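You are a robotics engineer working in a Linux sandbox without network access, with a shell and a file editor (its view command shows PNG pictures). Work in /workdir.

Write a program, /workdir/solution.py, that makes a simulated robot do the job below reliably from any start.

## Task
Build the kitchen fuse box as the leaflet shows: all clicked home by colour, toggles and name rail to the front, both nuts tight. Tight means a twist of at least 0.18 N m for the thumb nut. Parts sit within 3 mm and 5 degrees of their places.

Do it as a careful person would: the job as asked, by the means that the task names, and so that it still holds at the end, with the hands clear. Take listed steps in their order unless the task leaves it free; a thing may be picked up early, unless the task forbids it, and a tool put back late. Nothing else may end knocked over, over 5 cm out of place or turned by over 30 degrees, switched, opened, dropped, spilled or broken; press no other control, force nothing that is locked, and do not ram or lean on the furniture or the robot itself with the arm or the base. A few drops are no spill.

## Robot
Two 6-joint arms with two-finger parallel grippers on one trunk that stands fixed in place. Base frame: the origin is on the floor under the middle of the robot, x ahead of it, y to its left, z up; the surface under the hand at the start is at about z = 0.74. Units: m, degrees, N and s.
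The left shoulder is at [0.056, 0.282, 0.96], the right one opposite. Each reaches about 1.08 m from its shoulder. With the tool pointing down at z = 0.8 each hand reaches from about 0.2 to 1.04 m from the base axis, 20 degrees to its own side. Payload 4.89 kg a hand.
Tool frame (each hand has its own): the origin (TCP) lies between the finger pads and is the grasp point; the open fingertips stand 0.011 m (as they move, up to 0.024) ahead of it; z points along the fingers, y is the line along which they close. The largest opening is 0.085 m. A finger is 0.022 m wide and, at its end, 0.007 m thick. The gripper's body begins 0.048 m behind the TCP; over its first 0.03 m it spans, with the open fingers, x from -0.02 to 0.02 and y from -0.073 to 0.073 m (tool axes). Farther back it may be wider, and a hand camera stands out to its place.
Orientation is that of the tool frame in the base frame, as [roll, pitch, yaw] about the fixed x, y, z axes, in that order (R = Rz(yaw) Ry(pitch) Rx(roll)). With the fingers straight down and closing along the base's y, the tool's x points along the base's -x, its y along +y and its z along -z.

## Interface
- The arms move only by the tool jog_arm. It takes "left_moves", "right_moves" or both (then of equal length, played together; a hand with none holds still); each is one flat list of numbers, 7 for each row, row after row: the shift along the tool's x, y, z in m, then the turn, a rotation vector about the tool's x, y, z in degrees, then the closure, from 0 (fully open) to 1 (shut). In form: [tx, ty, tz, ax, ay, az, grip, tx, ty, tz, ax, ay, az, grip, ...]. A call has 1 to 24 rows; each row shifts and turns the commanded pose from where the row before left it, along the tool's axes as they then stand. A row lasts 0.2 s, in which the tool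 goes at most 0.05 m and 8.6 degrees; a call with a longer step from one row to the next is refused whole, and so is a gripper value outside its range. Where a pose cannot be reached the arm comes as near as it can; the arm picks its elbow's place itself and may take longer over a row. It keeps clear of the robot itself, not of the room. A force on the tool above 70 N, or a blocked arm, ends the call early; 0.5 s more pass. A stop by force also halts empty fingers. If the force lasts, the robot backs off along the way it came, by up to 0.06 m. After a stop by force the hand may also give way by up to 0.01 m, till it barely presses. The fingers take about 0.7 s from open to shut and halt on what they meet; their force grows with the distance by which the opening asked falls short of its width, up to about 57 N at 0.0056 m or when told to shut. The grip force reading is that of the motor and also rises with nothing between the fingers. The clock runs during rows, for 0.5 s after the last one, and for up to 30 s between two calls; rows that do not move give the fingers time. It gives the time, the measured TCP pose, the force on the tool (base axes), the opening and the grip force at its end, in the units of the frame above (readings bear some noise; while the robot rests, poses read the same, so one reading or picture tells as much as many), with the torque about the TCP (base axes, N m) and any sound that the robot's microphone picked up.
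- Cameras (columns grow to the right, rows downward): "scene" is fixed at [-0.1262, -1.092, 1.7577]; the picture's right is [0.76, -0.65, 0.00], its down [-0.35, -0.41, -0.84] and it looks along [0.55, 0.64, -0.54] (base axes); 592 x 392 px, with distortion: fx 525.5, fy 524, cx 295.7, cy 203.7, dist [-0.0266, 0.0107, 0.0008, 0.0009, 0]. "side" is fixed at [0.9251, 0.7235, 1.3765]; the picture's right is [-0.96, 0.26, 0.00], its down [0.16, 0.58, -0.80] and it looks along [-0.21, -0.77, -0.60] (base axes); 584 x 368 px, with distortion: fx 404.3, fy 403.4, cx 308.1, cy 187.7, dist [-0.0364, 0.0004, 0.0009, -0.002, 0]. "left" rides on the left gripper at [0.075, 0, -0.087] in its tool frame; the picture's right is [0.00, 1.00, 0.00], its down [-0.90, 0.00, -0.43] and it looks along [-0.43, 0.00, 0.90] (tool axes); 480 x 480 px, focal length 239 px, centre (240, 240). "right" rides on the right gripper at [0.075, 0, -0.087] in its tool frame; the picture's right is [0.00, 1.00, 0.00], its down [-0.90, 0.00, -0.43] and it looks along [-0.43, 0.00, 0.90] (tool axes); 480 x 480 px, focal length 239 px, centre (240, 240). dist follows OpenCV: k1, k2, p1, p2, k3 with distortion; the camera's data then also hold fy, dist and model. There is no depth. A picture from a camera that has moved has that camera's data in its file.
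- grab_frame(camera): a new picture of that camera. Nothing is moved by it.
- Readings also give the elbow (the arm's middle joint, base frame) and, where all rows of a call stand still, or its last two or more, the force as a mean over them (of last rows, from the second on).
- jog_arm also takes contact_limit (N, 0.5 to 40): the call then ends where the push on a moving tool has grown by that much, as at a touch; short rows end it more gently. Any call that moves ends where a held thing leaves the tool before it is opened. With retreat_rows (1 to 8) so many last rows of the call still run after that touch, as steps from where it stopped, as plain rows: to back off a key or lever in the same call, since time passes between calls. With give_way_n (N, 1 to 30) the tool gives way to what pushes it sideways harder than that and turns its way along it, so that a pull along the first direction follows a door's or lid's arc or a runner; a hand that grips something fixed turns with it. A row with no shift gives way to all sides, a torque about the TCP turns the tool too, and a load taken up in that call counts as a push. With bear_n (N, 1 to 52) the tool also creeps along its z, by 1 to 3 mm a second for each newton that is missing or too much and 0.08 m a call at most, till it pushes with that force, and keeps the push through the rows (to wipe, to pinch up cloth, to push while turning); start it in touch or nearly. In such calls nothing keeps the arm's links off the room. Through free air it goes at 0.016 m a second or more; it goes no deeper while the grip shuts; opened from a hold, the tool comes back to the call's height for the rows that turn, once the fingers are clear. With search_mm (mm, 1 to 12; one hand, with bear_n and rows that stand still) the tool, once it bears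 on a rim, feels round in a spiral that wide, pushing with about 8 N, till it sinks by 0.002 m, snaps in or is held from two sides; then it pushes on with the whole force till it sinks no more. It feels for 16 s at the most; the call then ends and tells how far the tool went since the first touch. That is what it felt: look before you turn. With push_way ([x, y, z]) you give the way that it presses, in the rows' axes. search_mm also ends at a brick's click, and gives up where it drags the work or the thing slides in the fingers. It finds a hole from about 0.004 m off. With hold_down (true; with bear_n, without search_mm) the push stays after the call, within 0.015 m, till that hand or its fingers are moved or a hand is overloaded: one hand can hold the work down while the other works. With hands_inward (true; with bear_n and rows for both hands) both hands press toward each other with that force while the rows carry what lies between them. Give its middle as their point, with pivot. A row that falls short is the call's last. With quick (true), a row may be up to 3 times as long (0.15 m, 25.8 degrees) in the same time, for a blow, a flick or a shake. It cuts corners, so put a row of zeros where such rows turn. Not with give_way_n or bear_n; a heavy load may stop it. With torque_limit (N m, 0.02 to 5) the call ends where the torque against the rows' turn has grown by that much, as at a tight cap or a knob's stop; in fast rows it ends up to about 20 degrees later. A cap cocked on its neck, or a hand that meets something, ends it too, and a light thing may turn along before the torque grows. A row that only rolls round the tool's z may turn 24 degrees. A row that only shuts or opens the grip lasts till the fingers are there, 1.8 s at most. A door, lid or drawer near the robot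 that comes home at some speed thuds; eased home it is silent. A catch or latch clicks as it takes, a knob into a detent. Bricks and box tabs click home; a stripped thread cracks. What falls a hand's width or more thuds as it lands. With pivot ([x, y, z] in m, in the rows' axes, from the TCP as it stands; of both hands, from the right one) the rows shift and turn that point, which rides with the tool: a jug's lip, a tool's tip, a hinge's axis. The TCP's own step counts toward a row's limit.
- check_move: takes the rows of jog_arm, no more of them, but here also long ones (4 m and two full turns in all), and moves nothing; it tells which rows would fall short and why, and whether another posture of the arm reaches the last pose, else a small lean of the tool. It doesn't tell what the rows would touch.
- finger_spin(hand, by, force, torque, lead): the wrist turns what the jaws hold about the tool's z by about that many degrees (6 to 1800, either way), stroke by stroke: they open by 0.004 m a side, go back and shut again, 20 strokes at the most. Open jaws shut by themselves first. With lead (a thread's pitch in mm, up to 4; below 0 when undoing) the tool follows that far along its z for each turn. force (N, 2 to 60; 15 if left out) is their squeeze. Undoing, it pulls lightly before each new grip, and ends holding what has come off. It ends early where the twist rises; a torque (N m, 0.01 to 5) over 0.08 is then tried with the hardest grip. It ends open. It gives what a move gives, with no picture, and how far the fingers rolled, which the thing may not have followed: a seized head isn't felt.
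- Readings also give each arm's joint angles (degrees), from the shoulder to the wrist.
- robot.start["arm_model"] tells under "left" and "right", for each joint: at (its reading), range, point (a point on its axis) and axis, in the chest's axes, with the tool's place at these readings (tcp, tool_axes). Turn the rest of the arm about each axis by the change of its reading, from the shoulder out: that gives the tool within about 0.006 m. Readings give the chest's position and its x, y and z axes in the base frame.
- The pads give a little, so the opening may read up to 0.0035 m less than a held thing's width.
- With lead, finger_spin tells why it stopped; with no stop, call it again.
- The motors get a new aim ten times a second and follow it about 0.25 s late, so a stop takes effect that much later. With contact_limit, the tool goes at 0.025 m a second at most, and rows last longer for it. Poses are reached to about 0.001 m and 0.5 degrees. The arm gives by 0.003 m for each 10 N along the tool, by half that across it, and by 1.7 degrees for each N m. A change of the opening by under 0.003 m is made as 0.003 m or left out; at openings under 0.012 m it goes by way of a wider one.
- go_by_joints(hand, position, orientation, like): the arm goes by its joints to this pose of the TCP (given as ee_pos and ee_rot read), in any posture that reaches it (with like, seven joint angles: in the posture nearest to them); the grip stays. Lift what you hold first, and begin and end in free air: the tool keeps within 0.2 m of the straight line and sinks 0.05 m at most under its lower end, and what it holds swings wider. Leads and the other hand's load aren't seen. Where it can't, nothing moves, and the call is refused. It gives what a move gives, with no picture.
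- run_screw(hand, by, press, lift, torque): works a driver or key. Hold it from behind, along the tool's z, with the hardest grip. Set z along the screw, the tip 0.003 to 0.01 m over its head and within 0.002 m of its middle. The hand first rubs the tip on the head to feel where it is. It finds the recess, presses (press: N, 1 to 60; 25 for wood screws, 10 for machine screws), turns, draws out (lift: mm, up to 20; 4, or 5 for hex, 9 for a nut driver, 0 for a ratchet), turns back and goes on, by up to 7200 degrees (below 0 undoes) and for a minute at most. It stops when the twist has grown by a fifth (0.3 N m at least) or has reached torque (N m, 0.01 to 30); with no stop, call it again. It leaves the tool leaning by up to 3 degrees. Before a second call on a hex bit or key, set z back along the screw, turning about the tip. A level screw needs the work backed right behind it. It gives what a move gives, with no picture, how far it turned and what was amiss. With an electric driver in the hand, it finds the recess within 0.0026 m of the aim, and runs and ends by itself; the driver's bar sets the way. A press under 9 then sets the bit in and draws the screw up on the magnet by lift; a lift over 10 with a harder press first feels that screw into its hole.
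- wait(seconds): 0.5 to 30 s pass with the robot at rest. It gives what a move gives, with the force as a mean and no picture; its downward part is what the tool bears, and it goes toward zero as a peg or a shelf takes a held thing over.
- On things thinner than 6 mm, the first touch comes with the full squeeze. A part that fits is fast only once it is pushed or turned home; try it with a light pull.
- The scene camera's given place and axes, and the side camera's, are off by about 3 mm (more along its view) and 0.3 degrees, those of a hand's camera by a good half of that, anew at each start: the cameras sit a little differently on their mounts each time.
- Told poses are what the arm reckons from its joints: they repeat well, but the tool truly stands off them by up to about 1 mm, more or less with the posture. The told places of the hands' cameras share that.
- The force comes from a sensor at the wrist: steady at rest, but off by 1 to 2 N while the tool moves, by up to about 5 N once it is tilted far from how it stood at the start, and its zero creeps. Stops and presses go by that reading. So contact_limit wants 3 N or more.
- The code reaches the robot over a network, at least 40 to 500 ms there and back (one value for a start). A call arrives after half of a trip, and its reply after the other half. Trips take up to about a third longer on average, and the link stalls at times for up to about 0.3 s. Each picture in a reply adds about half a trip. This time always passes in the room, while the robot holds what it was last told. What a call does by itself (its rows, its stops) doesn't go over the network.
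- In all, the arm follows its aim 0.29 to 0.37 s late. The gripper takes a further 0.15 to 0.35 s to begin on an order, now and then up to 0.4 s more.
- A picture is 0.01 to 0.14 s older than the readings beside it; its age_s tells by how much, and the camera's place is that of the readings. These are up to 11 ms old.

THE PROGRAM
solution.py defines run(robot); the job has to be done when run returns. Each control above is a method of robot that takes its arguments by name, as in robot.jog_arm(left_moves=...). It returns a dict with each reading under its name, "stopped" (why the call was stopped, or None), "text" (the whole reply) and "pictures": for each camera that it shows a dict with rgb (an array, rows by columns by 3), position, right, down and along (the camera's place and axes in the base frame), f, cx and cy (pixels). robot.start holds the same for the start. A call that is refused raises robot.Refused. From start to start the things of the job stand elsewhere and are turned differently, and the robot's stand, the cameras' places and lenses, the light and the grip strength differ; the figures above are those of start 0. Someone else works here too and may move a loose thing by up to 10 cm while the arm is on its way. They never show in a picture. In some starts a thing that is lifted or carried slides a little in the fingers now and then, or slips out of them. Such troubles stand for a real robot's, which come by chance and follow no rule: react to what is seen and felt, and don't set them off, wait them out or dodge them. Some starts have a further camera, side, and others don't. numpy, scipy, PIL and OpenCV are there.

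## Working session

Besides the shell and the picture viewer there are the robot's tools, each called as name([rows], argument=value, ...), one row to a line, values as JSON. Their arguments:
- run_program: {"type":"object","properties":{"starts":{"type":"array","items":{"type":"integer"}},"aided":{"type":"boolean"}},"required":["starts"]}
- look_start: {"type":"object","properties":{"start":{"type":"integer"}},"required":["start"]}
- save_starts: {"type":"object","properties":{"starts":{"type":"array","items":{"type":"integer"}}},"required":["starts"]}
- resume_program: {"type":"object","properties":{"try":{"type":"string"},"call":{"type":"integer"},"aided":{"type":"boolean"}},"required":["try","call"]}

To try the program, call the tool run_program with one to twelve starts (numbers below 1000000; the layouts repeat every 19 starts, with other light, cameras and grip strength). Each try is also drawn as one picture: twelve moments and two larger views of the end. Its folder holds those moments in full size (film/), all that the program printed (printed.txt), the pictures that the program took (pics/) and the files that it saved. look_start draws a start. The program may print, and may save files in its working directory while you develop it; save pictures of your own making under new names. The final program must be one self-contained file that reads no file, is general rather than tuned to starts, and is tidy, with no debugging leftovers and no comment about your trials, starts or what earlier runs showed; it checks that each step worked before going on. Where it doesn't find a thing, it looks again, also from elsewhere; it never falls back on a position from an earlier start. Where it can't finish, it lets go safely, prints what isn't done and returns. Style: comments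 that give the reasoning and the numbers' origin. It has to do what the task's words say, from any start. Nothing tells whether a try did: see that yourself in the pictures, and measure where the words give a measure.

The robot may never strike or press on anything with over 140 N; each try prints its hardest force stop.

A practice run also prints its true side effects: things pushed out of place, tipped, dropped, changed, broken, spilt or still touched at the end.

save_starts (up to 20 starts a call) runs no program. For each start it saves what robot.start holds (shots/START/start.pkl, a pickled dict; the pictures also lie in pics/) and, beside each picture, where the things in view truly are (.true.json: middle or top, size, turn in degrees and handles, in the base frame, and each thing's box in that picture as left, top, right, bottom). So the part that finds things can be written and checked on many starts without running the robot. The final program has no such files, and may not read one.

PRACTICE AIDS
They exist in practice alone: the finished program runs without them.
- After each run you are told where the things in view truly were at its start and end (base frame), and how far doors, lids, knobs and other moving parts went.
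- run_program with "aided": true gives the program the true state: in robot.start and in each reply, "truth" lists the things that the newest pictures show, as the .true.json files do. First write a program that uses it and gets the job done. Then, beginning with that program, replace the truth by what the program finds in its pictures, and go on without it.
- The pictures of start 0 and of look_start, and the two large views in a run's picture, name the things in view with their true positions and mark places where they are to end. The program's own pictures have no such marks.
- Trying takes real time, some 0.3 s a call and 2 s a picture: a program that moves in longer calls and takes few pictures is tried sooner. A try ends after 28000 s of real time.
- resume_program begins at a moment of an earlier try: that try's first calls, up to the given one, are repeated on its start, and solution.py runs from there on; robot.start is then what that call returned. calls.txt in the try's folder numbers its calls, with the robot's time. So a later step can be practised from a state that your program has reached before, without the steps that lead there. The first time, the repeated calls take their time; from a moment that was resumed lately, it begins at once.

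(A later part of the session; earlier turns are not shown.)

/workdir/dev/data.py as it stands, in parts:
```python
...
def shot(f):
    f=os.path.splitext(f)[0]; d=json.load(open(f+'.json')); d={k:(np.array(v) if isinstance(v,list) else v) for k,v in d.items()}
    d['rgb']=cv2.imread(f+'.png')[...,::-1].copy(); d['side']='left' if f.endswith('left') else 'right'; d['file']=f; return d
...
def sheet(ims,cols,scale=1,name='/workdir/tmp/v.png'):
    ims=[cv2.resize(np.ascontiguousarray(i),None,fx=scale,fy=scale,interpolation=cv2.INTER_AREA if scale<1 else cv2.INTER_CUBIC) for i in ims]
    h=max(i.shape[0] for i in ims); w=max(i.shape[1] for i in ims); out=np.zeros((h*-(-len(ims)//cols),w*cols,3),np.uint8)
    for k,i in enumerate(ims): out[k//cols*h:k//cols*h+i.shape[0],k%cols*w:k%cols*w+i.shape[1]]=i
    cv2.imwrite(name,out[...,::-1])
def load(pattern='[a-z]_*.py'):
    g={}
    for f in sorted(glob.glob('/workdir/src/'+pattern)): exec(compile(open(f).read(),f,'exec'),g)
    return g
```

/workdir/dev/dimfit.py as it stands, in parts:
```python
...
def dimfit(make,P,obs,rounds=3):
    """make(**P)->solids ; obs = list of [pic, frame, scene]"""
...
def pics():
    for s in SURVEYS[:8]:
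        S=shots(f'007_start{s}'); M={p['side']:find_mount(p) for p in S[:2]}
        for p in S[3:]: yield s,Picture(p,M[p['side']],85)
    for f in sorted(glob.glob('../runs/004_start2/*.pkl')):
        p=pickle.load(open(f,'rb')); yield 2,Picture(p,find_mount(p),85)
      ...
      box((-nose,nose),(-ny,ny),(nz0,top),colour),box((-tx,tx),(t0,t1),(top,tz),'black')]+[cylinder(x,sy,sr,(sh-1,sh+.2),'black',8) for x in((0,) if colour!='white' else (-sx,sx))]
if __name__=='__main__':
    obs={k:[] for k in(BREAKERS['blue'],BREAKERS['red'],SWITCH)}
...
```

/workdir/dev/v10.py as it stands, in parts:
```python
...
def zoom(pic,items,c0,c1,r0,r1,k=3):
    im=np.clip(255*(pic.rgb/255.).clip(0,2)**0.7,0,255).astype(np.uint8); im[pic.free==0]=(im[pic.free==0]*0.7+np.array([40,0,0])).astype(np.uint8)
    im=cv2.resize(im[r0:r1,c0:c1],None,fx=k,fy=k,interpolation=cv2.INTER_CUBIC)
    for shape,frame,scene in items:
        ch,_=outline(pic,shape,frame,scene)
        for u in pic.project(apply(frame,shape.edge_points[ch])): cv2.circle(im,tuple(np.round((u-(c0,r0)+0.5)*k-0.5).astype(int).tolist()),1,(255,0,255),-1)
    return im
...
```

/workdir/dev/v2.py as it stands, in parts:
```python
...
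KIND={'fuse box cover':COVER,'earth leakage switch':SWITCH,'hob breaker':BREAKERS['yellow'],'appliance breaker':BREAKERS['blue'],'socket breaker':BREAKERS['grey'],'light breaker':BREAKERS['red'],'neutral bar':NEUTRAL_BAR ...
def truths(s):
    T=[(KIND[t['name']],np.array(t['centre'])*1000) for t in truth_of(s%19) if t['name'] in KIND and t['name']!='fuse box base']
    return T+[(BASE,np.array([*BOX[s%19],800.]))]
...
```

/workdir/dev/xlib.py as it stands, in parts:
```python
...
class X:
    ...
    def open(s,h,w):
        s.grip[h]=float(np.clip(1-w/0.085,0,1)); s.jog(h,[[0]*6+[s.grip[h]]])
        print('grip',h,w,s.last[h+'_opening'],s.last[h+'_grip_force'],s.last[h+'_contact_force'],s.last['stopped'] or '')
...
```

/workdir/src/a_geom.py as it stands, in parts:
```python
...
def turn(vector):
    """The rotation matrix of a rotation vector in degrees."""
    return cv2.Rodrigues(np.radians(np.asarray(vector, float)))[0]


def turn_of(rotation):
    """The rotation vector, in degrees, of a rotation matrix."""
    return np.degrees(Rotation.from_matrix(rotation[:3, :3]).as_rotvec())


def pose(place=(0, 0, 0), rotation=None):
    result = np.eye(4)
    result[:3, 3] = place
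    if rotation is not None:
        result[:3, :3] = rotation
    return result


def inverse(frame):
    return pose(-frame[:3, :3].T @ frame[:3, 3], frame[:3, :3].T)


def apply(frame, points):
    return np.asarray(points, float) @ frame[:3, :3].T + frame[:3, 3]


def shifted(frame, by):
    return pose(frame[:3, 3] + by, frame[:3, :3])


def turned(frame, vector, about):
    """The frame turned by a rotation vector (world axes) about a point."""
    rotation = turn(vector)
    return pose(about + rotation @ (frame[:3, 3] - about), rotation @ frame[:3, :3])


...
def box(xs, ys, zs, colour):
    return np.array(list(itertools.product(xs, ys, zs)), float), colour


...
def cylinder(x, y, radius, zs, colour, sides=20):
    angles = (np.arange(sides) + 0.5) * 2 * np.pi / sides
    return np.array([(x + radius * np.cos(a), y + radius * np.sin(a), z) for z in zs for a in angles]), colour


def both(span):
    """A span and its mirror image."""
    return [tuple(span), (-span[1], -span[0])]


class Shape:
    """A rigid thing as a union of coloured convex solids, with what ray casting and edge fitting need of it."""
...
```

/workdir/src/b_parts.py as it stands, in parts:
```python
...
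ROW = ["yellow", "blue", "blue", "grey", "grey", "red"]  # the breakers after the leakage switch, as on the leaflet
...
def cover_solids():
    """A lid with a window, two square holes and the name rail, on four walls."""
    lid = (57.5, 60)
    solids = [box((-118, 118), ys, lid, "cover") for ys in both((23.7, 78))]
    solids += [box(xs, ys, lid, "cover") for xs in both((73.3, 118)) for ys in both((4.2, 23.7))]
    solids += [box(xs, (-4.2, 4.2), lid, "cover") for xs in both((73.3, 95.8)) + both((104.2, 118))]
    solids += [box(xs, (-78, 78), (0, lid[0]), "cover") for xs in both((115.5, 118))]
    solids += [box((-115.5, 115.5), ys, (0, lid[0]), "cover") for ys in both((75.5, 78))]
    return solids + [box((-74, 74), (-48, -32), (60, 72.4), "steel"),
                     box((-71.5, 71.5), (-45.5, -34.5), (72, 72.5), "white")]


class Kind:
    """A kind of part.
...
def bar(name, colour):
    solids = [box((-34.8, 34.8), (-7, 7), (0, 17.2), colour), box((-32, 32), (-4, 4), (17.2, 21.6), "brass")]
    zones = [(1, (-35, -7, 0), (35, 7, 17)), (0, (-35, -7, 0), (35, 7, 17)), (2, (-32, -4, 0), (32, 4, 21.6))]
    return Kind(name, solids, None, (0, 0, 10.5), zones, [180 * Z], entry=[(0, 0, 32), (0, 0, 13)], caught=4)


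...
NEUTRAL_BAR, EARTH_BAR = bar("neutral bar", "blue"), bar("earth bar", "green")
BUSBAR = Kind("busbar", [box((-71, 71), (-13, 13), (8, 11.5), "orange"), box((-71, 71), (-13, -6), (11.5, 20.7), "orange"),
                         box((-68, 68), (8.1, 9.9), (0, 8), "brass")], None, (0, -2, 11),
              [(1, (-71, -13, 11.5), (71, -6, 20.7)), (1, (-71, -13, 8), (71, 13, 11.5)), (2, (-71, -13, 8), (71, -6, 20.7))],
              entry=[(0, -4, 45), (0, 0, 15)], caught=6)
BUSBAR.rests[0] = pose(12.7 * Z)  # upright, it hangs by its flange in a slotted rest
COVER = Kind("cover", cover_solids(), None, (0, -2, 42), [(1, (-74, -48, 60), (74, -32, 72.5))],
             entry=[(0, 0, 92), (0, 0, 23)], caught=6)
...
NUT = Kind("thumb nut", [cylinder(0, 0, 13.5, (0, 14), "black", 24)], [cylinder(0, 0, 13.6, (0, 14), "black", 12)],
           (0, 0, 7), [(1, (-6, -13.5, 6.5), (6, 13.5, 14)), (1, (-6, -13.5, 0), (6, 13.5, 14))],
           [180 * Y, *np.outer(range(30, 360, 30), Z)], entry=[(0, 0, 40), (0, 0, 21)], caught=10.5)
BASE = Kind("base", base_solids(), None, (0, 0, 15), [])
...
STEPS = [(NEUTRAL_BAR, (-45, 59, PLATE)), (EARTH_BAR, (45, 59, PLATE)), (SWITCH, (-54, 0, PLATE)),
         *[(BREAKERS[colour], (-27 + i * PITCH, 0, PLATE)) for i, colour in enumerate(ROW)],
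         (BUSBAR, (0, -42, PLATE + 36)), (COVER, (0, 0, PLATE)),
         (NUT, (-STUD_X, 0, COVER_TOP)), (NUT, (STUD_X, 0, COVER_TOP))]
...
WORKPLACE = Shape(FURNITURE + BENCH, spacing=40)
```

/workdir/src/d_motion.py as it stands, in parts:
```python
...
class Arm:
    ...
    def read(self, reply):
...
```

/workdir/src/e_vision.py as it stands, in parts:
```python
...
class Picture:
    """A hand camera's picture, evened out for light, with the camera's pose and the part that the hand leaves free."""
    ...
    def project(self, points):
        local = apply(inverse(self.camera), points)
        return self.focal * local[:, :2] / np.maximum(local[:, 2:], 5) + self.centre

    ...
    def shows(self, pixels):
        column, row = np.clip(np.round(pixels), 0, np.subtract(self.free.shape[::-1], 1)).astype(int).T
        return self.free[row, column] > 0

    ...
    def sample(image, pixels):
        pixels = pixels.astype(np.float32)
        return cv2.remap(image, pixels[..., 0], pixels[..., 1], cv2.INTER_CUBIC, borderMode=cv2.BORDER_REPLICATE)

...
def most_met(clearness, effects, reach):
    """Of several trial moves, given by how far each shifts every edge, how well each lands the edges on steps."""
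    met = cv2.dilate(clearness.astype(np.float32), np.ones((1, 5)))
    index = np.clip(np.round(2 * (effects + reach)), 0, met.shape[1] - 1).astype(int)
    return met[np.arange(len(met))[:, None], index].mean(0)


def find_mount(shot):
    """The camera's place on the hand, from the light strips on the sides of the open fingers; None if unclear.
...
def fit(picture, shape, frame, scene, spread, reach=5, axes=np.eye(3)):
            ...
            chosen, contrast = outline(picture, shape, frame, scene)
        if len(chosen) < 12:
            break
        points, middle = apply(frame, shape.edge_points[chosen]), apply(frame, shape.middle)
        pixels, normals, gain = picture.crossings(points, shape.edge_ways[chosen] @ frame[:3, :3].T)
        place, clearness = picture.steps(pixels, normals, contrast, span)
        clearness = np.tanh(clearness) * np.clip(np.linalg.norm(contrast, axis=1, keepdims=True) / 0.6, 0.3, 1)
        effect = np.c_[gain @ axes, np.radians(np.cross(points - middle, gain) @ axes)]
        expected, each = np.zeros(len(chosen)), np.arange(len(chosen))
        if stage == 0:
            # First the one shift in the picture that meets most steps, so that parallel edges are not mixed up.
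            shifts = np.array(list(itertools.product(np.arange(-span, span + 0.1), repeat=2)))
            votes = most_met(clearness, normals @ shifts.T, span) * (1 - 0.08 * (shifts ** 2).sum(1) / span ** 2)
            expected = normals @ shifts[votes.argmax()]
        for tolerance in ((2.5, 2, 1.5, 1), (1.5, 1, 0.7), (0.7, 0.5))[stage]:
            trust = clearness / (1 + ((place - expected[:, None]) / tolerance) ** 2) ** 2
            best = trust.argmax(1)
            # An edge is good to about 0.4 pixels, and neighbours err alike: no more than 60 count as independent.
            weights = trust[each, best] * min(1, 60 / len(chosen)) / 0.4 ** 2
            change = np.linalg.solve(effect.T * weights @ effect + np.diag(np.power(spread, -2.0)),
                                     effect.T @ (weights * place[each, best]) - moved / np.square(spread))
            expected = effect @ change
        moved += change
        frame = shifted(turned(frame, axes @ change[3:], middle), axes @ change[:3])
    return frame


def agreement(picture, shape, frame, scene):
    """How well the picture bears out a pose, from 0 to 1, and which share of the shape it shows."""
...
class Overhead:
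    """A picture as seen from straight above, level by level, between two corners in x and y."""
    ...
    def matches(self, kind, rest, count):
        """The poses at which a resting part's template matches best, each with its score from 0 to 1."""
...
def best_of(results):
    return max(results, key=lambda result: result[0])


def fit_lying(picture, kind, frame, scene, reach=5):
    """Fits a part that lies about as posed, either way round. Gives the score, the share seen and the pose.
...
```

View /workdir/tmp/v.png

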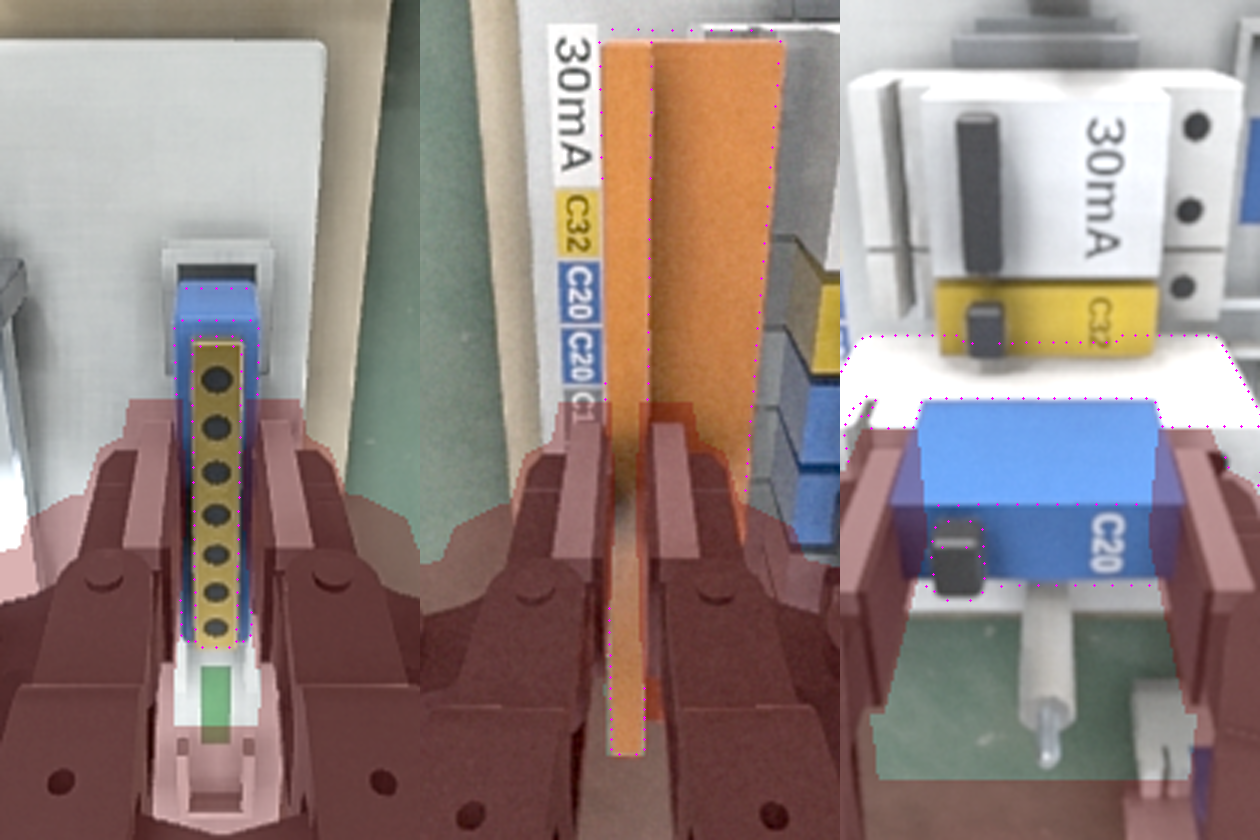

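```bash
cd /workdir; python - <<'E'
s=open('src/e_vision.py').read()
s=s.replace('''        expected, each = np.zeros(len(chosen)), np.arange(len(chosen))
''','''        # A point is good to about 0.5 pixels, and all points of one edge share an error of about 0.3.
        _, edge, lengths = np.unique(shape.ends[chosen] @ (1, 10000), return_inverse=True, return_counts=True)
        worth = 1 / (0.5 ** 2 + lengths[edge] * 0.3 ** 2)
        expected, each = np.zeros(len(chosen)), np.arange(len(chosen))
''')
s=s.replace('''most_met(clearness, normals @ shifts.T, span) * (1''','''most_met(clearness * worth[:, None], normals @ shifts.T, span) * (1''')
s=s.replace('''            # An edge is good to about 0.4 pixels, and neighbours err alike: no more than 60 count as independent.
            weights = trust[each, best] * min(1, 60 / len(chosen)) / 0.4 ** 2
''','''            weights = trust[each, best] * worth
''')
open('src/e_vision.py','w').write(s)
E
cd dev; export OMP_NUM_THREADS=1 OPENBLAS_NUM_THREADS=1; cat > v11.py <<'E'
from dimfit import *
# all pictures with known static things: base, cover, busbar, nuts (nominal places from truth), bars (searched)
obs={k:[] for k in(BASE,COVER,BUSBAR,NUT,NEUTRAL_BAR)}
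for s,pic in pics():
    B=pose((*BOX[s%19],750.8),turn(-90*Z)); T=truths(s)
    if s==2 and 0: continue
    for kind,c in T:
        if kind not in obs and kind is not EARTH_BAR: continue
        if np.linalg.norm(c-pic.eye)>(300 if kind in(BASE,COVER,BUSBAR) else 240) or not pic.shows(pic.project(c[None]))[0]: continue
        scene=[(WORKPLACE,B)]+([] if kind is BASE else [(BASE.shape,B)])
        if kind in(NEUTRAL_BAR,EARTH_BAR):
            if kind is EARTH_BAR: continue
            o=Overhead(pic,c-60,c+60,750.8); r=best_of(fit_lying(pic,kind,o.matches(kind,r,1)[0][1],scene) for r in(0,1))
        else:
            f=pose((*(c-B[:3,:3]@kind.shape.middle)[:2],750.8+(12.7 if kind is BUSBAR else 0)),B[:3,:3]); r=fit_lying(pic,kind,f,scene)
        if r[0]>0.45: obs[kind].append([pic,r[2],scene])
        print(kind.name,round(r[0],2),apply(r[2],kind.shape.middle)-c,end=' | ')
print()
dimfit(lambda l,w,h,bl,bw,bh:[box((-l,l),(-w,w),(0,h),'blue'),box((-bl,bl),(-bw,bw),(h,bh),'brass')],dict(l=34.8,w=7,h=17.2,bl=32,bw=4,bh=21.6),obs[NEUTRAL_BAR])
dimfit(lambda l,w,z0,z1,r1,z2:[box((-l,l),(-w,w),(z0,z1),'orange'),box((-l,l),(-w,r1),(z1,z2),'orange'),box((-68,68),(8.1,9.9),(0,z0),'brass')],dict(l=71,w=13,z0=8,z1=11.5,r1=-6,z2=20.7),obs[BUSBAR])
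dimfit(lambda r,h:[cylinder(0,0,r,(0,h),'black',24)],dict(r=13.5,h=14),obs[NUT])
def cov(l,w,h,wx,wy,hy,h0,h1,rl,r0,r1,rz,pl,p0,p1):
    lid=(h-2.5,h); s=[box((-l,l),ys,lid,'cover') for ys in both((wy,w))]
    s+=[box(xs,ys,lid,'cover') for xs in both((wx,l)) for ys in both((hy,wy))]
    s+=[box(xs,(-hy,hy),lid,'cover') for xs in both((wx,h0))+both((h1,l))]
    s+=[box(xs,(-w,w),(0,lid[0]),'cover') for xs in both((l-2.5,l))]+[box((2.5-l,l-2.5),ys,(0,lid[0]),'cover') for ys in both((w-2.5,w))]
    return s+[box((-rl,rl),(r0,r1),(h,rz),'steel'),box((-pl,pl),(p0,p1),(rz-.4,rz+.1),'white')]
dimfit(cov,dict(l=118,w=78,h=60,wx=73.3,wy=23.7,hy=4.2,h0=95.8,h1=104.2,rl=74,r0=-48,r1=-32,rz=72.4,pl=71.5,p0=-45.5,p1=-34.5),obs[COVER])
pickle.dump({k.name:[(o[1]) for o in v] for k,v in obs.items()},open('../tmp/obs.pkl','wb'))
E
python v11.py
```

```text
base 0.66 [ 0.1 -0.   0.5] | base 0.75 [0.8 0.5 0.9] | neutral bar 0.77 [-0.3  1.1 -0.2] | base 0.78 [-0.8 -0.   0.5] | neutral bar 0.83 [-0.   1.  -0.2] | base 0.81 [-0.5  0.1  0.2] | cover 0.73 [-0.3 -0.1  0.8] | base 0.71 [-0.4 -0.3  0.9] | base 0.78 [0.3 0.9 0.4] | neutral bar 0.78 [ 0.5  0.  -0.1] | base 0.76 [-0.7  0.4  0.5] | cover 0.67 [-0.   0.6  0.6] | busbar 0.75 [-0.3  0.5 -0.1] | base 0.77 [-0.7 -0.6  1.1] | base 0.75 [-0.1 -1.3  0.6] | neutral bar 0.85 [-1.  -0.1  0.1] | base 0.79 [-0.4 -0.6  1.4] | base 0.73 [-0.2 -0.7  1.7] | busbar 0.81 [-0.2 -0.4 -0.1] | base 0.69 [-0.1 -1.1  0.8] | base 0.7 [ 0.6 -1.5  0.1] | base 0.78 [-0.2 -0.8  0.6] | neutral bar 0.83 [ 0.4 -1.1 -0. ] | cover 0.65 [0.2 1.8 0.7] | busbar 0.78 [-0.3  1.9 -0.1] | base 0.73 [ 0.3 -0.1  0.2] | neutral bar 0.85 [ 0.9  0.  -0.1] | cover 0.69 [0.3 0.1 0.9] | busbar 0.87 [ 0.7 -0.2 -0.6] | base 0.75 [-0.6 -0.9  0.5] | base 0.7 [ 0.3 -1.   0.1] | neutral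 bar 0.75 [-0.3  0.7 -0.5] | base 0.75 [-1.4  0.1  1.3] | cover 0.72 [-0.8 -0.7  0.8] | busbar 0.76 [-1.2 -0.3 -0.2] | base 0.69 [0.7 0.6 0.4] | base 0.7 [1.1 0.2 0.8] | neutral bar 0.71 [ 1.4 -0.2  0.1] | base 0.65 [0.6 0.2 0.5] | cover 0.64 [ 0.8 -0.3  0.6] | base 0.79 [-0.3 -0.6 -0. ] | neutral bar 0.84 [-1.2 -1.5 -0.1] | busbar 0.79 [-1.  -1.1 -0.1] | neutral bar 0.59 [ 0.6  0.5 -1.1] | neutral bar 0.68 [ 0.1  0.6 -0.4] | neutral bar 0.64 [0.1 0.9 0. ] | neutral bar 0.68 [ 0.1  0.1 -0.4] | base 0.8 [0.2 0.6 0.5] | base 0.76 [0.5 0.5 0.6] | base 0.82 [-0.4  1.4  0.7] | neutral bar 0.15 [-7.4  5.1 -4.3] | base 0.71 [-0.8  1.4  1. ] | base 0.81 [-1.2  1.5  0.4] | base 0.81 [0.  1.  0.8] | base 0.82 [-0.1 -0.2  0.6] | base 0.78 [-0.6 -0.3  1.3] | cover 0.81 [-1.1 -0.5  1.1] | busbar 0.66 [ 0.5 -0.9  0.4] | thumb nut 0.65 [-0.3 -0.9  0.7] | thumb nut 0.64 [ 0.9 -1.7 -0. ] | busbar 0.81 [-0.1 -0.6  0.4] | thumb nut 0.43 [-0.1 -0.8 -0.1] | thumb nut 0.75 [-0.2 -0.8  0.3] | cover 0.71 [0.5 3.1 0.5] | busbar 0.87 [-0.   0.6 -0.1] | thumb nut 0.7 [-0.4 -0.5  0.8] | busbar 0.56 [-0.7  1.1  0.3] | busbar 0.78 [-0.9  0.4  0.2] | cover 0.71 [ 0.7 -4.7  0.7] | busbar 0.93 [-0.1 -2.6 -0.1] | thumb nut 0.76 [-0.5 -2.1  0.3] | thumb nut 0.78 [ 0.1 -2.7 -0.1] | cover 0.68 [-0.9 -0.7  1.9] | cover 0.82 [-0.7 -0.7  1.9] | cover 0.64 [-0.8 -1.1  1.6] | busbar 0.71 [-1.5 -1.9 -0.2] | cover 0.79 [-0.7 -0.6  2.7] | busbar 0.78 [-2.4 -3.3 -0.2] | cover 0.67 [-0.8 -0.7  1.6] | busbar 0.72 [-1.4 -0.2 -0.2] | neutral bar 0.6 [ 1.   0.8 -0.4] | base 0.74 [0.  0.9 0.7] | base 0.74 [0.6 1.  0.8] | 
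median 0.18 n 14 {'l': (34.75, 0.04), 'w': (6.95, 0.04), 'h': (17.83, 0.04), 'bl': (31.86, 0.06), 'bw': (3.88, 0.03), 'bh': (22.03, 0.04)}
median 0.13 n 15 {'l': (71.44, 0.22), 'w': (13.11, 0.04), 'z0': (7.15, 0.44), 'z1': (10.94, 0.41), 'r1': (-6.3, 0.04), 'z2': (20.1, 0.4)}
median 0.1 n 6 {'r': (13.66, 0.04), 'h': (13.71, 0.07)}
median 0.13 n 14 {'l': (117.92, 0.12), 'w': (77.94, 0.08), 'h': (60.36, 0.11), 'wx': (72.9, 0.11), 'wy': (23.64, 0.04), 'hy': (4.31, 0.13), 'h0': (95.41, 0.18), 'h1': (103.82, 0.2), 'rl': (73.51, 0.22), 'r0': (-49.56, 0.09), 'r1': (-31.88, 0.14), 'rz': (72.49, 0.14), 'pl': (71.02, 0.22), 'p0': (-45.83, 0.1), 'p1': (-35.8, 0.13)}
```

```bash
cd /workdir; python - <<'E'
s=open('src/b_parts.py').read()
s=s.replace('''box((-34.8, 34.8), (-7, 7), (0, 17.2), colour), box((-32, 32), (-4, 4), (17.2, 21.6), "brass")''','''box((-34.9, 34.9), (-7, 7), (0, 17.9), colour), box((-31.9, 31.9), (-3.9, 3.9), (17.9, 22), "brass")''')
s=s.replace('''[(1, (-35, -7, 0), (35, 7, 17)), (0, (-35, -7, 0), (35, 7, 17)), (2, (-32, -4, 0), (32, 4, 21.6))]''','''[(1, (-35, -7, 0), (35, 7, 18)), (0, (-35, -7, 0), (35, 7, 18)), (2, (-32, -4, 0), (32, 4, 22))]''')
old=s[s.index('BUSBAR = Kind'):s.index('              entry=[(0, -4, 45)')]
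new='''BUSBAR = Kind("busbar", [box((-71.3, 71.3), (-13, 13), (8, 11.8), "orange"), box((-71.3, 71.3), (-13, -6.1), (11.8, 21), "orange"),
                         box((-68, 68), (8.1, 9.9), (0, 8), "brass")], None, (0, -2, 11),
              [(1, (-71, -13, 12), (71, -6, 21)), (1, (-71, -13, 8), (71, 13, 12)), (2, (-71, -13, 8), (71, -6, 21))],
'''
s=s.replace(old,new).replace('pose(12.7 * Z)','pose(12.5 * Z)')
s=s.replace('both((73.3, 118))','both((73, 118))').replace('both((73.3, 95.8)) + both((104.2, 118))','both((73, 95.7)) + both((104.1, 118))').replace('box((-74, 74), (-48, -32), (60, 72.4), "steel")','box((-73.6, 73.6), (-48, -32), (60, 72.2), "steel")').replace('box((-71.5, 71.5), (-45.5, -34.5), (72, 72.5), "white")','box((-71.2, 71.2), (-45.2, -34.9), (72, 72.3), "white")')
open('src/b_parts.py','w').write(s)
E
cd dev; export OMP_NUM_THREADS=1 OPENBLAS_NUM_THREADS=1;python v9.py | sed 's/np.float64//g; s/[()]//g'
```

```text
2 nbar share 0.88 [0.56, 0.0, 0.01, 0.53, 2.6, 0.21, 0.59, 2.6, 0.21, 0.54, 2.2, 0.23] d [ 2.5 -0.7 -3.1] [ 0.2 -1.1  0.1] | base [53. 66.] [ 0.3 -0.8  0.6] [-0.2 -0.2 -0.1] 0.04
2 rcd share 0.79 [0.52, 0.0, 0.67, 0.52, 0.2, 0.67, 0.53, 0.0, 0.62, 0.51, 0.4, 0.51] d [ 0.2 -0.7  0.3] [ 0.1 -0.3  0.3] | base [72. 56.] [ 0.1 -0.3  0. ] [-0.1 -0.2 -0. ] 0.03
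2 brk0 share 0.78 [0.64, 0.0, 0.04, 0.58, 0.5, 0.03, 0.64, 0.1, 0.52, 0.47, 3.0, 0.4] d [ 0.1 -0.6  0.4] [ 0.  -1.1  0. ] | base [74. 54.] [ 0.2 -0.1  0.2] [-0.  -0.1 -0.1] 0.05
2 brk1 share 0.78 [0.56, 0.0, 0.04, 0.56, 0.1, 0.03, 0.56, 0.1, 0.54, 0.54, 0.4, 0.41] d [-0.1 -0.8  0.9] [-0.1 -0.4  0. ] | base [77. 54.] [0.  0.2 0.3] [ 0.  -0.  -0.1] 0.03
2 brk2 share 0.79 [0.53, 0.0, 0.6, 0.53, 0.1, 0.58, 0.57, 0.5, 0.57, 0.54, 0.5, 0.43] d [-0.2 -0.6  0.7] [-0.1 -0.5 -0. ] | base [79. 52.] [-0.3  0.5  0.1] [-0.1 -0.1 -0. ] 0.05
2 brk3 share 0.78 [0.54, 0.0, 0.59, 0.46, 2.4, 0.6, 0.55, 0.1, 0.56, 0.5, 2.5, 0.43] d [ 0.  -1.2  0.4] [ 0.1 -0.4 -0.1] | base [77. 44.] [-0.4 -0.2 -0.1] [-0.  -0.1 -0.1] 0.04
2 brk4 share 0.80 [0.54, 0.0, 0.73, 0.55, 0.2, 0.75, 0.55, 0.1, 0.73, 0.55, 0.1, 0.52] d [-0.6 -0.7  0.3] [-0.1  0.3 -0.1] | base [74. 27.] [-0.4  0.3  0.2] [-0.  -0.1  0. ] 0.06
2 brk5 share 0.79 [0.61, 0.0, 0.04, 0.61, 0.1, 0.03, 0.62, 0.2, 0.55, 0.62, 0.1, 0.43] d [ 0.4 -0.6  0.6] [ 0.4 -0.3  0. ] | base [76. 20.] [-0.7  0.4  0.2] [-0.  0. -0.] 0.05
2 bus share 0.71 [0.44, 0.0, 0.59, 0.48, 4.7, 0.61, 0.57, 8.2, 0.56, 0.47, 10.8, 0.46] d [ 0.2 -1.1 -2.7] [0.3 0.5 1. ] | base [73. 48.] [ 0.6 -0.2  1. ] [ 0.   0.  -0.2] 0.05
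2 cover share 0.71 [0.47, 0.0, 0.84, 0.57, 3.7, 0.85, 0.58, 2.0, 0.82, 0.36, 7.7, 0.74] d [ 0.5 -0.4  0.3] [0.6 0.8 0.5] | base [45.  4.] [ 0.3  0.7 -0.4] [-0.   0.   0.1] 0.06
2 nut share 0.92 [0.72, 0.0, 0.01, 0.71, 0.1, 0.21, 0.71, 0.5, 0.22, 0.72, 7.3, 0.19] d [ 0.7 -1.  -0.1] [ 0.  -0.1  0. ] | base [92.  6.] [-0.3 -0.4  0. ] [-0.   0.  -0.1] 0.05
3 rcd share 0.80 [0.49, 0.0, 0.64, 0.48, 0.1, 0.61, 0.49, 0.0, 0.57, 0.49, 0.1, 0.47] d [ 0.4  0.1 -0.6] [-0.1  0.1  0.2] | base [67. 59.] [ 1.  -0.1 -0.2] [-0.1 -0.1 -0.1] 0.04
3 brk0 share 0.77 [0.46, 0.0, 0.57, 0.46, 0.1, 0.55, 0.47, 1.2, 0.48, 0.46, 0.4, 0.34] d [ 0.1  0.1 -0.6] [-0.2 -0.1  0.1] | base [75. 56.] [ 0.4 -0.1 -0.1] [-0.1 -0.1 -0.1] 0.04
3 brk1 share 0.78 [0.44, 0.0, 0.49, 0.44, 0.1, 0.49, 0.45, 1.1, 0.47, 0.44, 0.1, 0.36] d [ 0.2  0.  -0.7] [-0.3 -0.2  0. ] | base [75. 57.] [ 0.3  0.2 -0.3] [-0. -0. -0.] 0.04
3 brk2 share 0.79 [0.5, 0.0, 0.52, 0.51, 0.1, 0.55, 0.5, 0.3, 0.49, 0.5, 0.1, 0.36] d [ 0.2 -0.2 -0.8] [-0.2 -0.   0.1] | base [80. 57.] [ 0.2  0.6 -0.2] [-0.1 -0.  -0. ] 0.04
3 brk3 share 0.78 [0.48, 0.0, 0.5, 0.48, 0.1, 0.54, 0.48, 0.1, 0.49, 0.48, 0.1, 0.4] d [ 0.9 -0.3 -0.5] [-0.  -0.1  0.1] | base [79. 48.] [ 0.1  0.8 -0.3] [-0.  -0.1 -0. ] 0.04
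3 brk4 share 0.82 [0.47, 0.0, 0.68, 0.47, 0.2, 0.66, 0.4, 5.6, 0.68, 0.47, 0.0, 0.44] d [ 0.5  0.3 -0.4] [-0.4  0.1 -0. ] | base [77. 31.] [ 0.1  0.9 -0.3] [-0.1  0.  -0. ] 0.05
3 brk5 share 0.79 [0.5, 0.0, 0.55, 0.5, 0.1, 0.56, 0.5, 0.1, 0.51, 0.5, 0.1, 0.4] d [ 0.   0.4 -0.7] [-0.2  0.1  0.1] | base [81. 24.] [ 0.2  0.6 -0. ] [-0.   0.  -0.1] 0.05
3 bus share 0.70 [0.67, 0.0, 0.03, 0.74, 5.1, 0.03, 0.62, 6.1, 0.03, 0.59, 13.5, 0.03] d [-1.3 -0.2 -1.3] [ 0.  -1.2 -0.1] | base [54. 50.] [1.4 1.  0.9] [ 0.   0.  -0.3] 0.05
3 cover share 0.73 [0.52, 0.0, 0.7, 0.59, 3.1, 0.05, 0.5, 0.5, 0.75, 0.42, 1.9, 0.65] d [ 1.9 -0.1  0.8] [ 0.2  0.1 -0.1] | base [23.  5.] [-0.4 -1.1 -0.2] [-0.   0.  -0.1] 0.05
3 nut share 0.94 [0.75, 0.0, 0.01, 0.77, 0.3, 0.01, 0.64, 0.8, 0.21, 0.72, 7.2, 0.16] d [-1.3  0.5 -0.5] [ 0. -0.  0.] | base [92.  6.] [1.1 0.9 0. ] [-0.   0.  -0.2] 0.05
```

```bash
cd /workdir/dev; export OMP_NUM_THREADS=1 OPENBLAS_NUM_THREADS=1; cat > v12.py <<'E'
from v10 import *
ims=[]
for s,tag,kind in((2,'cover',COVER),(3,'cover',COVER),(2,'bus',BUSBAR),(3,'bus',BUSBAR),(2,'nbar',NEUTRAL_BAR)):
    M={h:find_mount(shot(glob.glob(f'../runs/005_start{s}/pics/000_{h}.png')[0])) for h in('left','right')}
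    B=pose((*BOX[s],750.8),turn(-90*Z)); p=pickle.load(open(f'../runs/005_start{s}/{tag}_a.pkl','rb')); h='left' if tag in('bus','cover','nut') else 'right'
    pic=Picture(p,M[h],p['opening']*1000); tr=[t for t in p['truth'] if KIND.get(t['name']) is kind][0]
    c=np.array(tr['centre'])*1000
    f0=pose(c-B[:3,:3]@kind.shape.middle,B[:3,:3]); scene=[(WORKPLACE,B),(BASE.shape,B)]
    if kind is not NEUTRAL_BAR: scene+=[(k.shape,B@pose(pl)) for k,pl in STEPS[:9]]
    rs=[]; rng=np.random.default_rng(0)
    for i in range(25):
        f=shifted(turned(f0,rng.normal(size=3)*(1,2,.5),c),rng.normal(size=3)*2)
        for _ in range(2): f=fit(pic,kind.shape,f,scene,(3,1,3,2,4,1),6,pic.tool[:3,:3])
        a=agreement(pic,kind.shape,f,scene); rs.append((agreement.last[0],f))
    rs.sort(key=lambda r:-r[0]); print(s,tag,'tilt',tr['tilt'],'mount',M[h][:3,3])
    for e,f in rs[:12:3]: print('   %.2f'%e,B[:3,:3].T@(apply(f,kind.shape.middle)-c),turn_of(inverse(f0)@f))
    if s==2: ims.append(zoom(pic,[(kind.shape,rs[0][1],scene)],*((190,410) if kind is COVER else (190,300)),20,400,2))
sheet([np.hstack(ims)],1)
E
python v12.py
```

```text
2 cover tilt 0 mount [ 73.9   0.5 -85.7]
   0.69 [ 1.3 -1.8  1.7] [-0.1 -0.1 -0. ]
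   0.68 [ 1.4 -1.7  1.7] [-0.1  0.  -0. ]
   0.64 [ 1.3 -1.5  1.3] [0.1 0.1 0.2]
   0.63 [ 1.4 -1.6  2.1] [ 1.2 -0.1  0. ]
3 cover tilt 0 mount [ 75.3   0.2 -86.2]
   0.70 [-1.8 -0.3  0.8] [ 0.2 -0.  -0.1]
   0.66 [ 0.8 -0.3  0.8] [ 0.2  0.1 -0.1]
   0.65 [-1.9 -0.2  1.1] [ 1.4  0.1 -0.1]
   0.64 [-2.4 -0.5  0.3] [ 1.8  0.9 -0.4]
2 bus tilt 3 mount [ 73.9   0.5 -85.7]
   0.84 [ 2.  -2.4  1.1] [-0.6 -1.7  0. ]
   0.83 [ 1.8 -1.7  3.6] [2.2 0.6 0. ]
   0.82 [ 2.  -2.1 -0.1] [ 1.2 -1.7  0. ]
   0.81 [ 2.  -1.9 -0.9] [ 1.7 -1.6  0.1]
3 bus tilt 1 mount [ 75.3   0.2 -86.2]
   0.91 [ 0.4 -0.6 -1.9] [-1.  -0.4 -0.3]
   0.89 [ 0.3 -0.7 -1.5] [-1.9  0.1 -0.3]
   0.88 [-0.   0.2  2.4] [ 2.6 -1.1 -0.2]
   0.86 [-1.7  0.2  1.8] [ 2.6 -0.3 -0.3]
2 nbar tilt 0 mount [ 75.4  -1.1 -89.5]
   0.82 [ 3.7 -0.8 -5. ] [ 0.2 -2.4  0. ]
   0.82 [ 3. -1. -4.] [-1.1 -1.9  0.1]
   0.81 [ 3.5 -1.2 -4.6] [-2.4 -2.4 -0.2]
   0.78 [ 1.8 -0.6 -2.4] [ 1.8 -0.7 -0. ]
```

View /workdir/tmp/v.png

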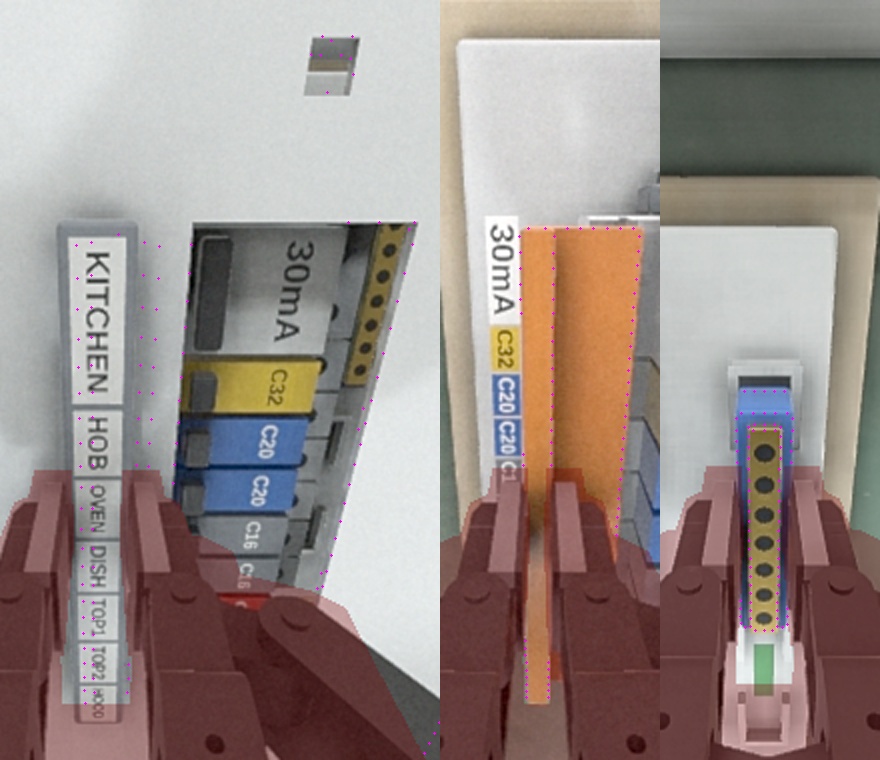

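```bash
cd /workdir/dev; export OMP_NUM_THREADS=1 OPENBLAS_NUM_THREADS=1; cat > v13.py <<'E'
from dimfit import *
def face(pic,f,z,xs,ys,px=4):
    gx,gy=np.meshgrid(np.arange(*xs,1/px)+.5/px,np.arange(ys[1],ys[0],-1/px)-.5/px); P=apply(f,np.c_[gx.ravel(),gy.ravel(),np.full(gx.size,z)])
    u=pic.project(P).reshape(*gx.shape,2); im=np.clip(pic.sample(pic.rgb,u),0,255).astype(np.uint8)
    for y in range(int(ys[0])//10*10+10,int(ys[1]),10): im[int((ys[1]-y)*px),::6]=(255,0,0); cv2.putText(im,str(y),(0,int((ys[1]-y)*px)),0,.4,(255,0,0))
    for x in range(int(xs[0])//10*10+10,int(xs[1]),10): im[::6,int((x-xs[0])*px)]=(255,0,0)
    return im
if __name__=='__main__':
  c=[]
  lid=Shape([s for s in cover_solids() if s[1]=='cover'])
  for fn in sorted(glob.glob('../runs/004_start2/*.pkl')):
    p=pickle.load(open(fn,'rb')); pic=Picture(p,find_mount(p),85); B=pose((*BOX[2],750.8),turn(-90*Z)); f=B@pose((-277,90,0))
    if not pic.shows(pic.project(apply(f,[(0,0,60)])))[0]: continue
    f=fit(pic,lid,f,[(WORKPLACE,B)],(4,4,1,.4,.4,3),6); a=agreement(pic,lid,f,[(WORKPLACE,B)]); e=apply(inverse(f),pic.eye); print(fn[-14:],np.round(a,2),e,(inverse(B)@f)[:3,3]); c.append((np.linalg.norm(e),pic,f))
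  c.sort(key=lambda x:x[0])
  sheet([face(p,f,z,(-125,0),(-85,30),3) for _,p,f in c[:3] for z in(60,72)],2,1)
E
python v13.py
```

```text
tart2/bus0.pkl [0.6 0.9] [   3.  -283.    99.1] [-276.5   88.9    1.4]
tart2/bus2.pkl [0.8 0.4] [  81.8 -215.6  124.9] [-276.5   89.2    1.2]
tart2/bus5.pkl [0.8 0.3] [ -72.4 -213.6  124.8] [-275.8   89.1    1.7]
tart2/cov0.pkl [0.9 1. ] [  -1.1 -161.4  225.6] [-276.2   89.     2.1]
tart2/cov1.pkl [0.9 1. ] [ -1.2 -58.3 273.1] [-276.1   89.2    2.1]
tart2/cov2.pkl [0.9 0.9] [-94.8 -74.1 248.6] [-275.8   89.2    1.7]
tart2/cov3.pkl [0.9 0.8] [-155.7  -20.9  212.7] [-275.9   89.4    2. ]
tart2/cov4.pkl [0.9 0.9] [ 92.6 -75.2 247.6] [-276.3   89.2    1.6]
```

View /workdir/tmp/v.png

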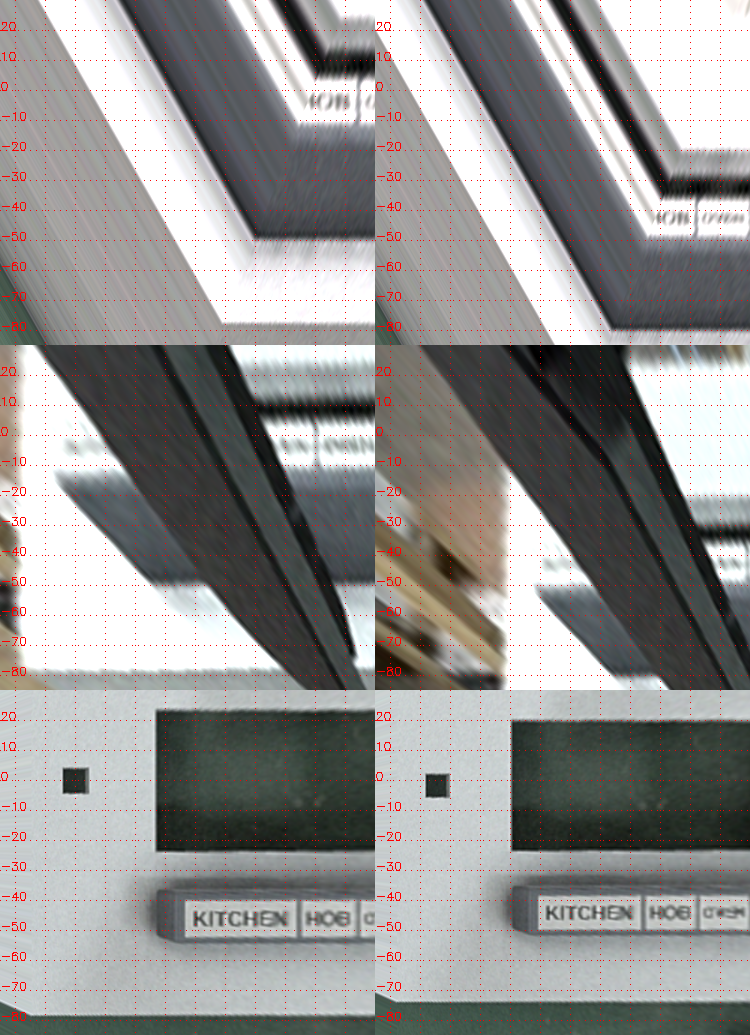

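```bash
cd /workdir; sed -i 's/box((-73.6, 73.6), (-48, -32), (60, 72.2), "steel")/box((-73, 73), (-51, -35), (60, 72.2), "dark")/; s/box((-71.2, 71.2), (-45.2, -34.9), (72, 72.3), "white")/box((-71, 71), (-48.5, -37.5), (72, 72.3), "white")/; s/\[(1, (-74, -48, 60), (74, -32, 72.5))\]/[(1, (-73, -51, 60), (73, -35, 72.3))]/' src/b_parts.py; cd dev; export OMP_NUM_THREADS=1 OPENBLAS_NUM_THREADS=1; python - <<'E'
s=open('v11.py').read()
s=s.replace("print(kind.name,round(r[0],2),apply(r[2],kind.shape.middle)-c,end=' | ')","pass").replace("'steel'),box((-pl","'dark'),box((-pl").replace("rl=74,r0=-48,r1=-32","rl=73,r0=-51,r1=-35").replace("p0=-45.5,p1=-34.5","p0=-48.5,p1=-37.5")
s=s[:s.index('pickle.dump')]+'''
def bas(wl,ww,wh,pl,pw,ph,rw,rh,s0,s1,sw,sh,px,pr,pz,sr,sz,hx,hy,hi,ho,wi,wo,hh,l0,l1):
    s=[box((-wl,wl),(-ww,ww),(0,wh),'wood'),box((-pl,pl),(-pw,pw),(wh,ph),'plate'),box((-s0,s0),(-rw,rw),(ph,rh),'steel')]; pd=(ph-1,ph+.1)
    for side,colour in((-1,'blue'),(1,'green')):
        s+=[box((side*s0,side*s1),(-sw,sw),(ph,sh),'dark'),cylinder(side*px,0,pr,(ph,pz),'plate',12),cylinder(side*px,0,sr,(pz,sz),'steel',8),box((side*(hx-15),side*(hx+15)),(hy-4,hy+4),pd,colour)]
        s+=[box(np.add(xs,side*hx),(hy-wo,hy+wo),(ph,hh),'wall') for xs in both((hi,ho))]
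        s+=[box(np.add(xs,side*hx),np.add(ys,hy),(ph,hh),'wall') for xs in both((12.2,hi)) for ys in both((wi,wo))]
    s.append(box((-71.7,-36.7),(l0,l1),pd,'white'))
    for i,c in enumerate(ROW): s.append(box(np.add((-35.7,-18.7),i*18),(l0,l1),pd,c))
    return s
dimfit(bas,dict(wl=130,ww=90,wh=17,pl=117.7,pw=77.7,ph=25.5,rw=17.7,rh=32.2,s0=73,s1=79.7,sw=21.8,sh=45.3,px=100,pr=8,pz=83,sr=3,sz=99,hx=45,hy=59,hi=35.5,ho=38.5,wi=7.5,wo=10.5,hh=31.4,l0=-71.4,l1=-60.6),obs[BASE])
for k,v in obs.items(): print(k.name,np.mean([apply(o[1],k.shape.corners)[:,2].min() for o in v]).round(2))
'''
open('v11.py','w').write(s)
E
python v11.py; python v12.py
```

```text
median 0.17 n 14 {'l': (34.75, 0.05), 'w': (7.06, 0.04), 'h': (17.83, 0.04), 'bl': (31.84, 0.06), 'bw': (3.94, 0.03), 'bh': (22.04, 0.04)}
median 0.12 n 15 {'l': (71.54, 0.22), 'w': (13.12, 0.04), 'z0': (7.02, 0.43), 'z1': (10.84, 0.4), 'r1': (-6.31, 0.04), 'z2': (19.98, 0.4)}
median 0.1 n 6 {'r': (13.66, 0.04), 'h': (13.71, 0.07)}
median 0.11 n 14 {'l': (117.96, 0.12), 'w': (77.98, 0.08), 'h': (60.28, 0.11), 'wx': (72.91, 0.12), 'wy': (23.63, 0.04), 'hy': (4.3, 0.13), 'h0': (95.48, 0.18), 'h1': (103.88, 0.23), 'rl': (73.08, 0.15), 'r0': (-51.47, 0.08), 'r1': (-36.06, 0.08), 'rz': (72.01, 0.14), 'pl': (71.09, 0.17), 'p0': (-49.43, 0.08), 'p1': (-38.15, 0.08)}
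median 0.15 n 32 {'wl': (129.84, 0.12), 'ww': (89.83, 0.09), 'wh': (16.74, 0.19), 'pl': (117.58, 0.1), 'pw': (77.47, 0.07), 'ph': (25.29, 0.17), 'rw': (17.48, 0.05), 'rh': (31.97, 0.19), 's0': (72.98, 0.08), 's1': (79.81, 0.1), 'sw': (21.68, 0.08), 'sh': (45.09, 0.2), 'px': (100.13, 0.11), 'pr': (8.15, 0.05), 'pz': (83.22, 0.23), 'sr': (2.78, 0.1), 'sz': (98.08, 0.31), 'hx': (45.08, 0.06), 'hy': (59.07, 0.06), 'hi': (35.57, 0.08), 'ho': (38.51, 0.08), 'wi': (7.6, 0.05), 'wo': (10.37, 0.05), 'hh': (31.15, 0.18), 'l0': (-71.56, 0.08), 'l1': (-60.81, 0.08)}
base 750.98
cover 751.95
busbar 763.49
thumb nut 751.52
neutral bar 750.7
2 cover tilt 0 mount [ 73.9   0.5 -85.7]
   0.74 [ 1.9 -1.7  2.3] [ 1.4 -0.3 -0. ]
   0.72 [ 1.4 -1.8  1.4] [ 1.3  0.6 -0.1]
   0.72 [ 1.  -1.7  1.3] [ 1.4  0.9 -0.1]
   0.70 [-1.9 -1.5  2. ] [ 1.7  0.4 -0. ]
3 cover tilt 0 mount [ 75.3   0.2 -86.2]
   0.77 [-1.8 -0.2  1.1] [ 1.8  0.3 -0.1]
   0.75 [-1.9 -0.5 -0.2] [ 1.4  0.1 -0.1]
   0.74 [ 0.  -0.3  0.4] [ 1.7  0.9 -0.2]
   0.72 [-1.6 -0.7 -0.5] [ 0.9 -0.5  0.1]
2 bus tilt 3 mount [ 73.9   0.5 -85.7]
   0.84 [ 2.  -2.4  1.1] [-0.6 -1.7  0. ]
   0.83 [ 1.8 -1.7  3.6] [2.2 0.6 0. ]
   0.82 [ 2.  -2.1 -0.1] [ 1.2 -1.7  0. ]
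   0.81 [ 2.  -1.9 -0.9] [ 1.7 -1.6  0.1]
3 bus tilt 1 mount [ 75.3   0.2 -86.2]
   0.91 [ 0.4 -0.6 -1.9] [-1.  -0.4 -0.3]
   0.89 [ 0.3 -0.7 -1.5] [-1.9  0.1 -0.3]
   0.88 [-0.   0.2  2.4] [ 2.6 -1.1 -0.2]
   0.86 [-1.7  0.2  1.8] [ 2.6 -0.3 -0.3]
2 nbar tilt 0 mount [ 75.4  -1.1 -89.5]
   0.82 [ 3.7 -0.8 -5. ] [ 0.2 -2.4  0. ]
   0.82 [ 3. -1. -4.] [-1.1 -1.9  0.1]
   0.81 [ 3.5 -1.2 -4.6] [-2.4 -2.4 -0.2]
   0.78 [ 1.8 -0.6 -2.4] [ 1.8 -0.7 -0. ]
```

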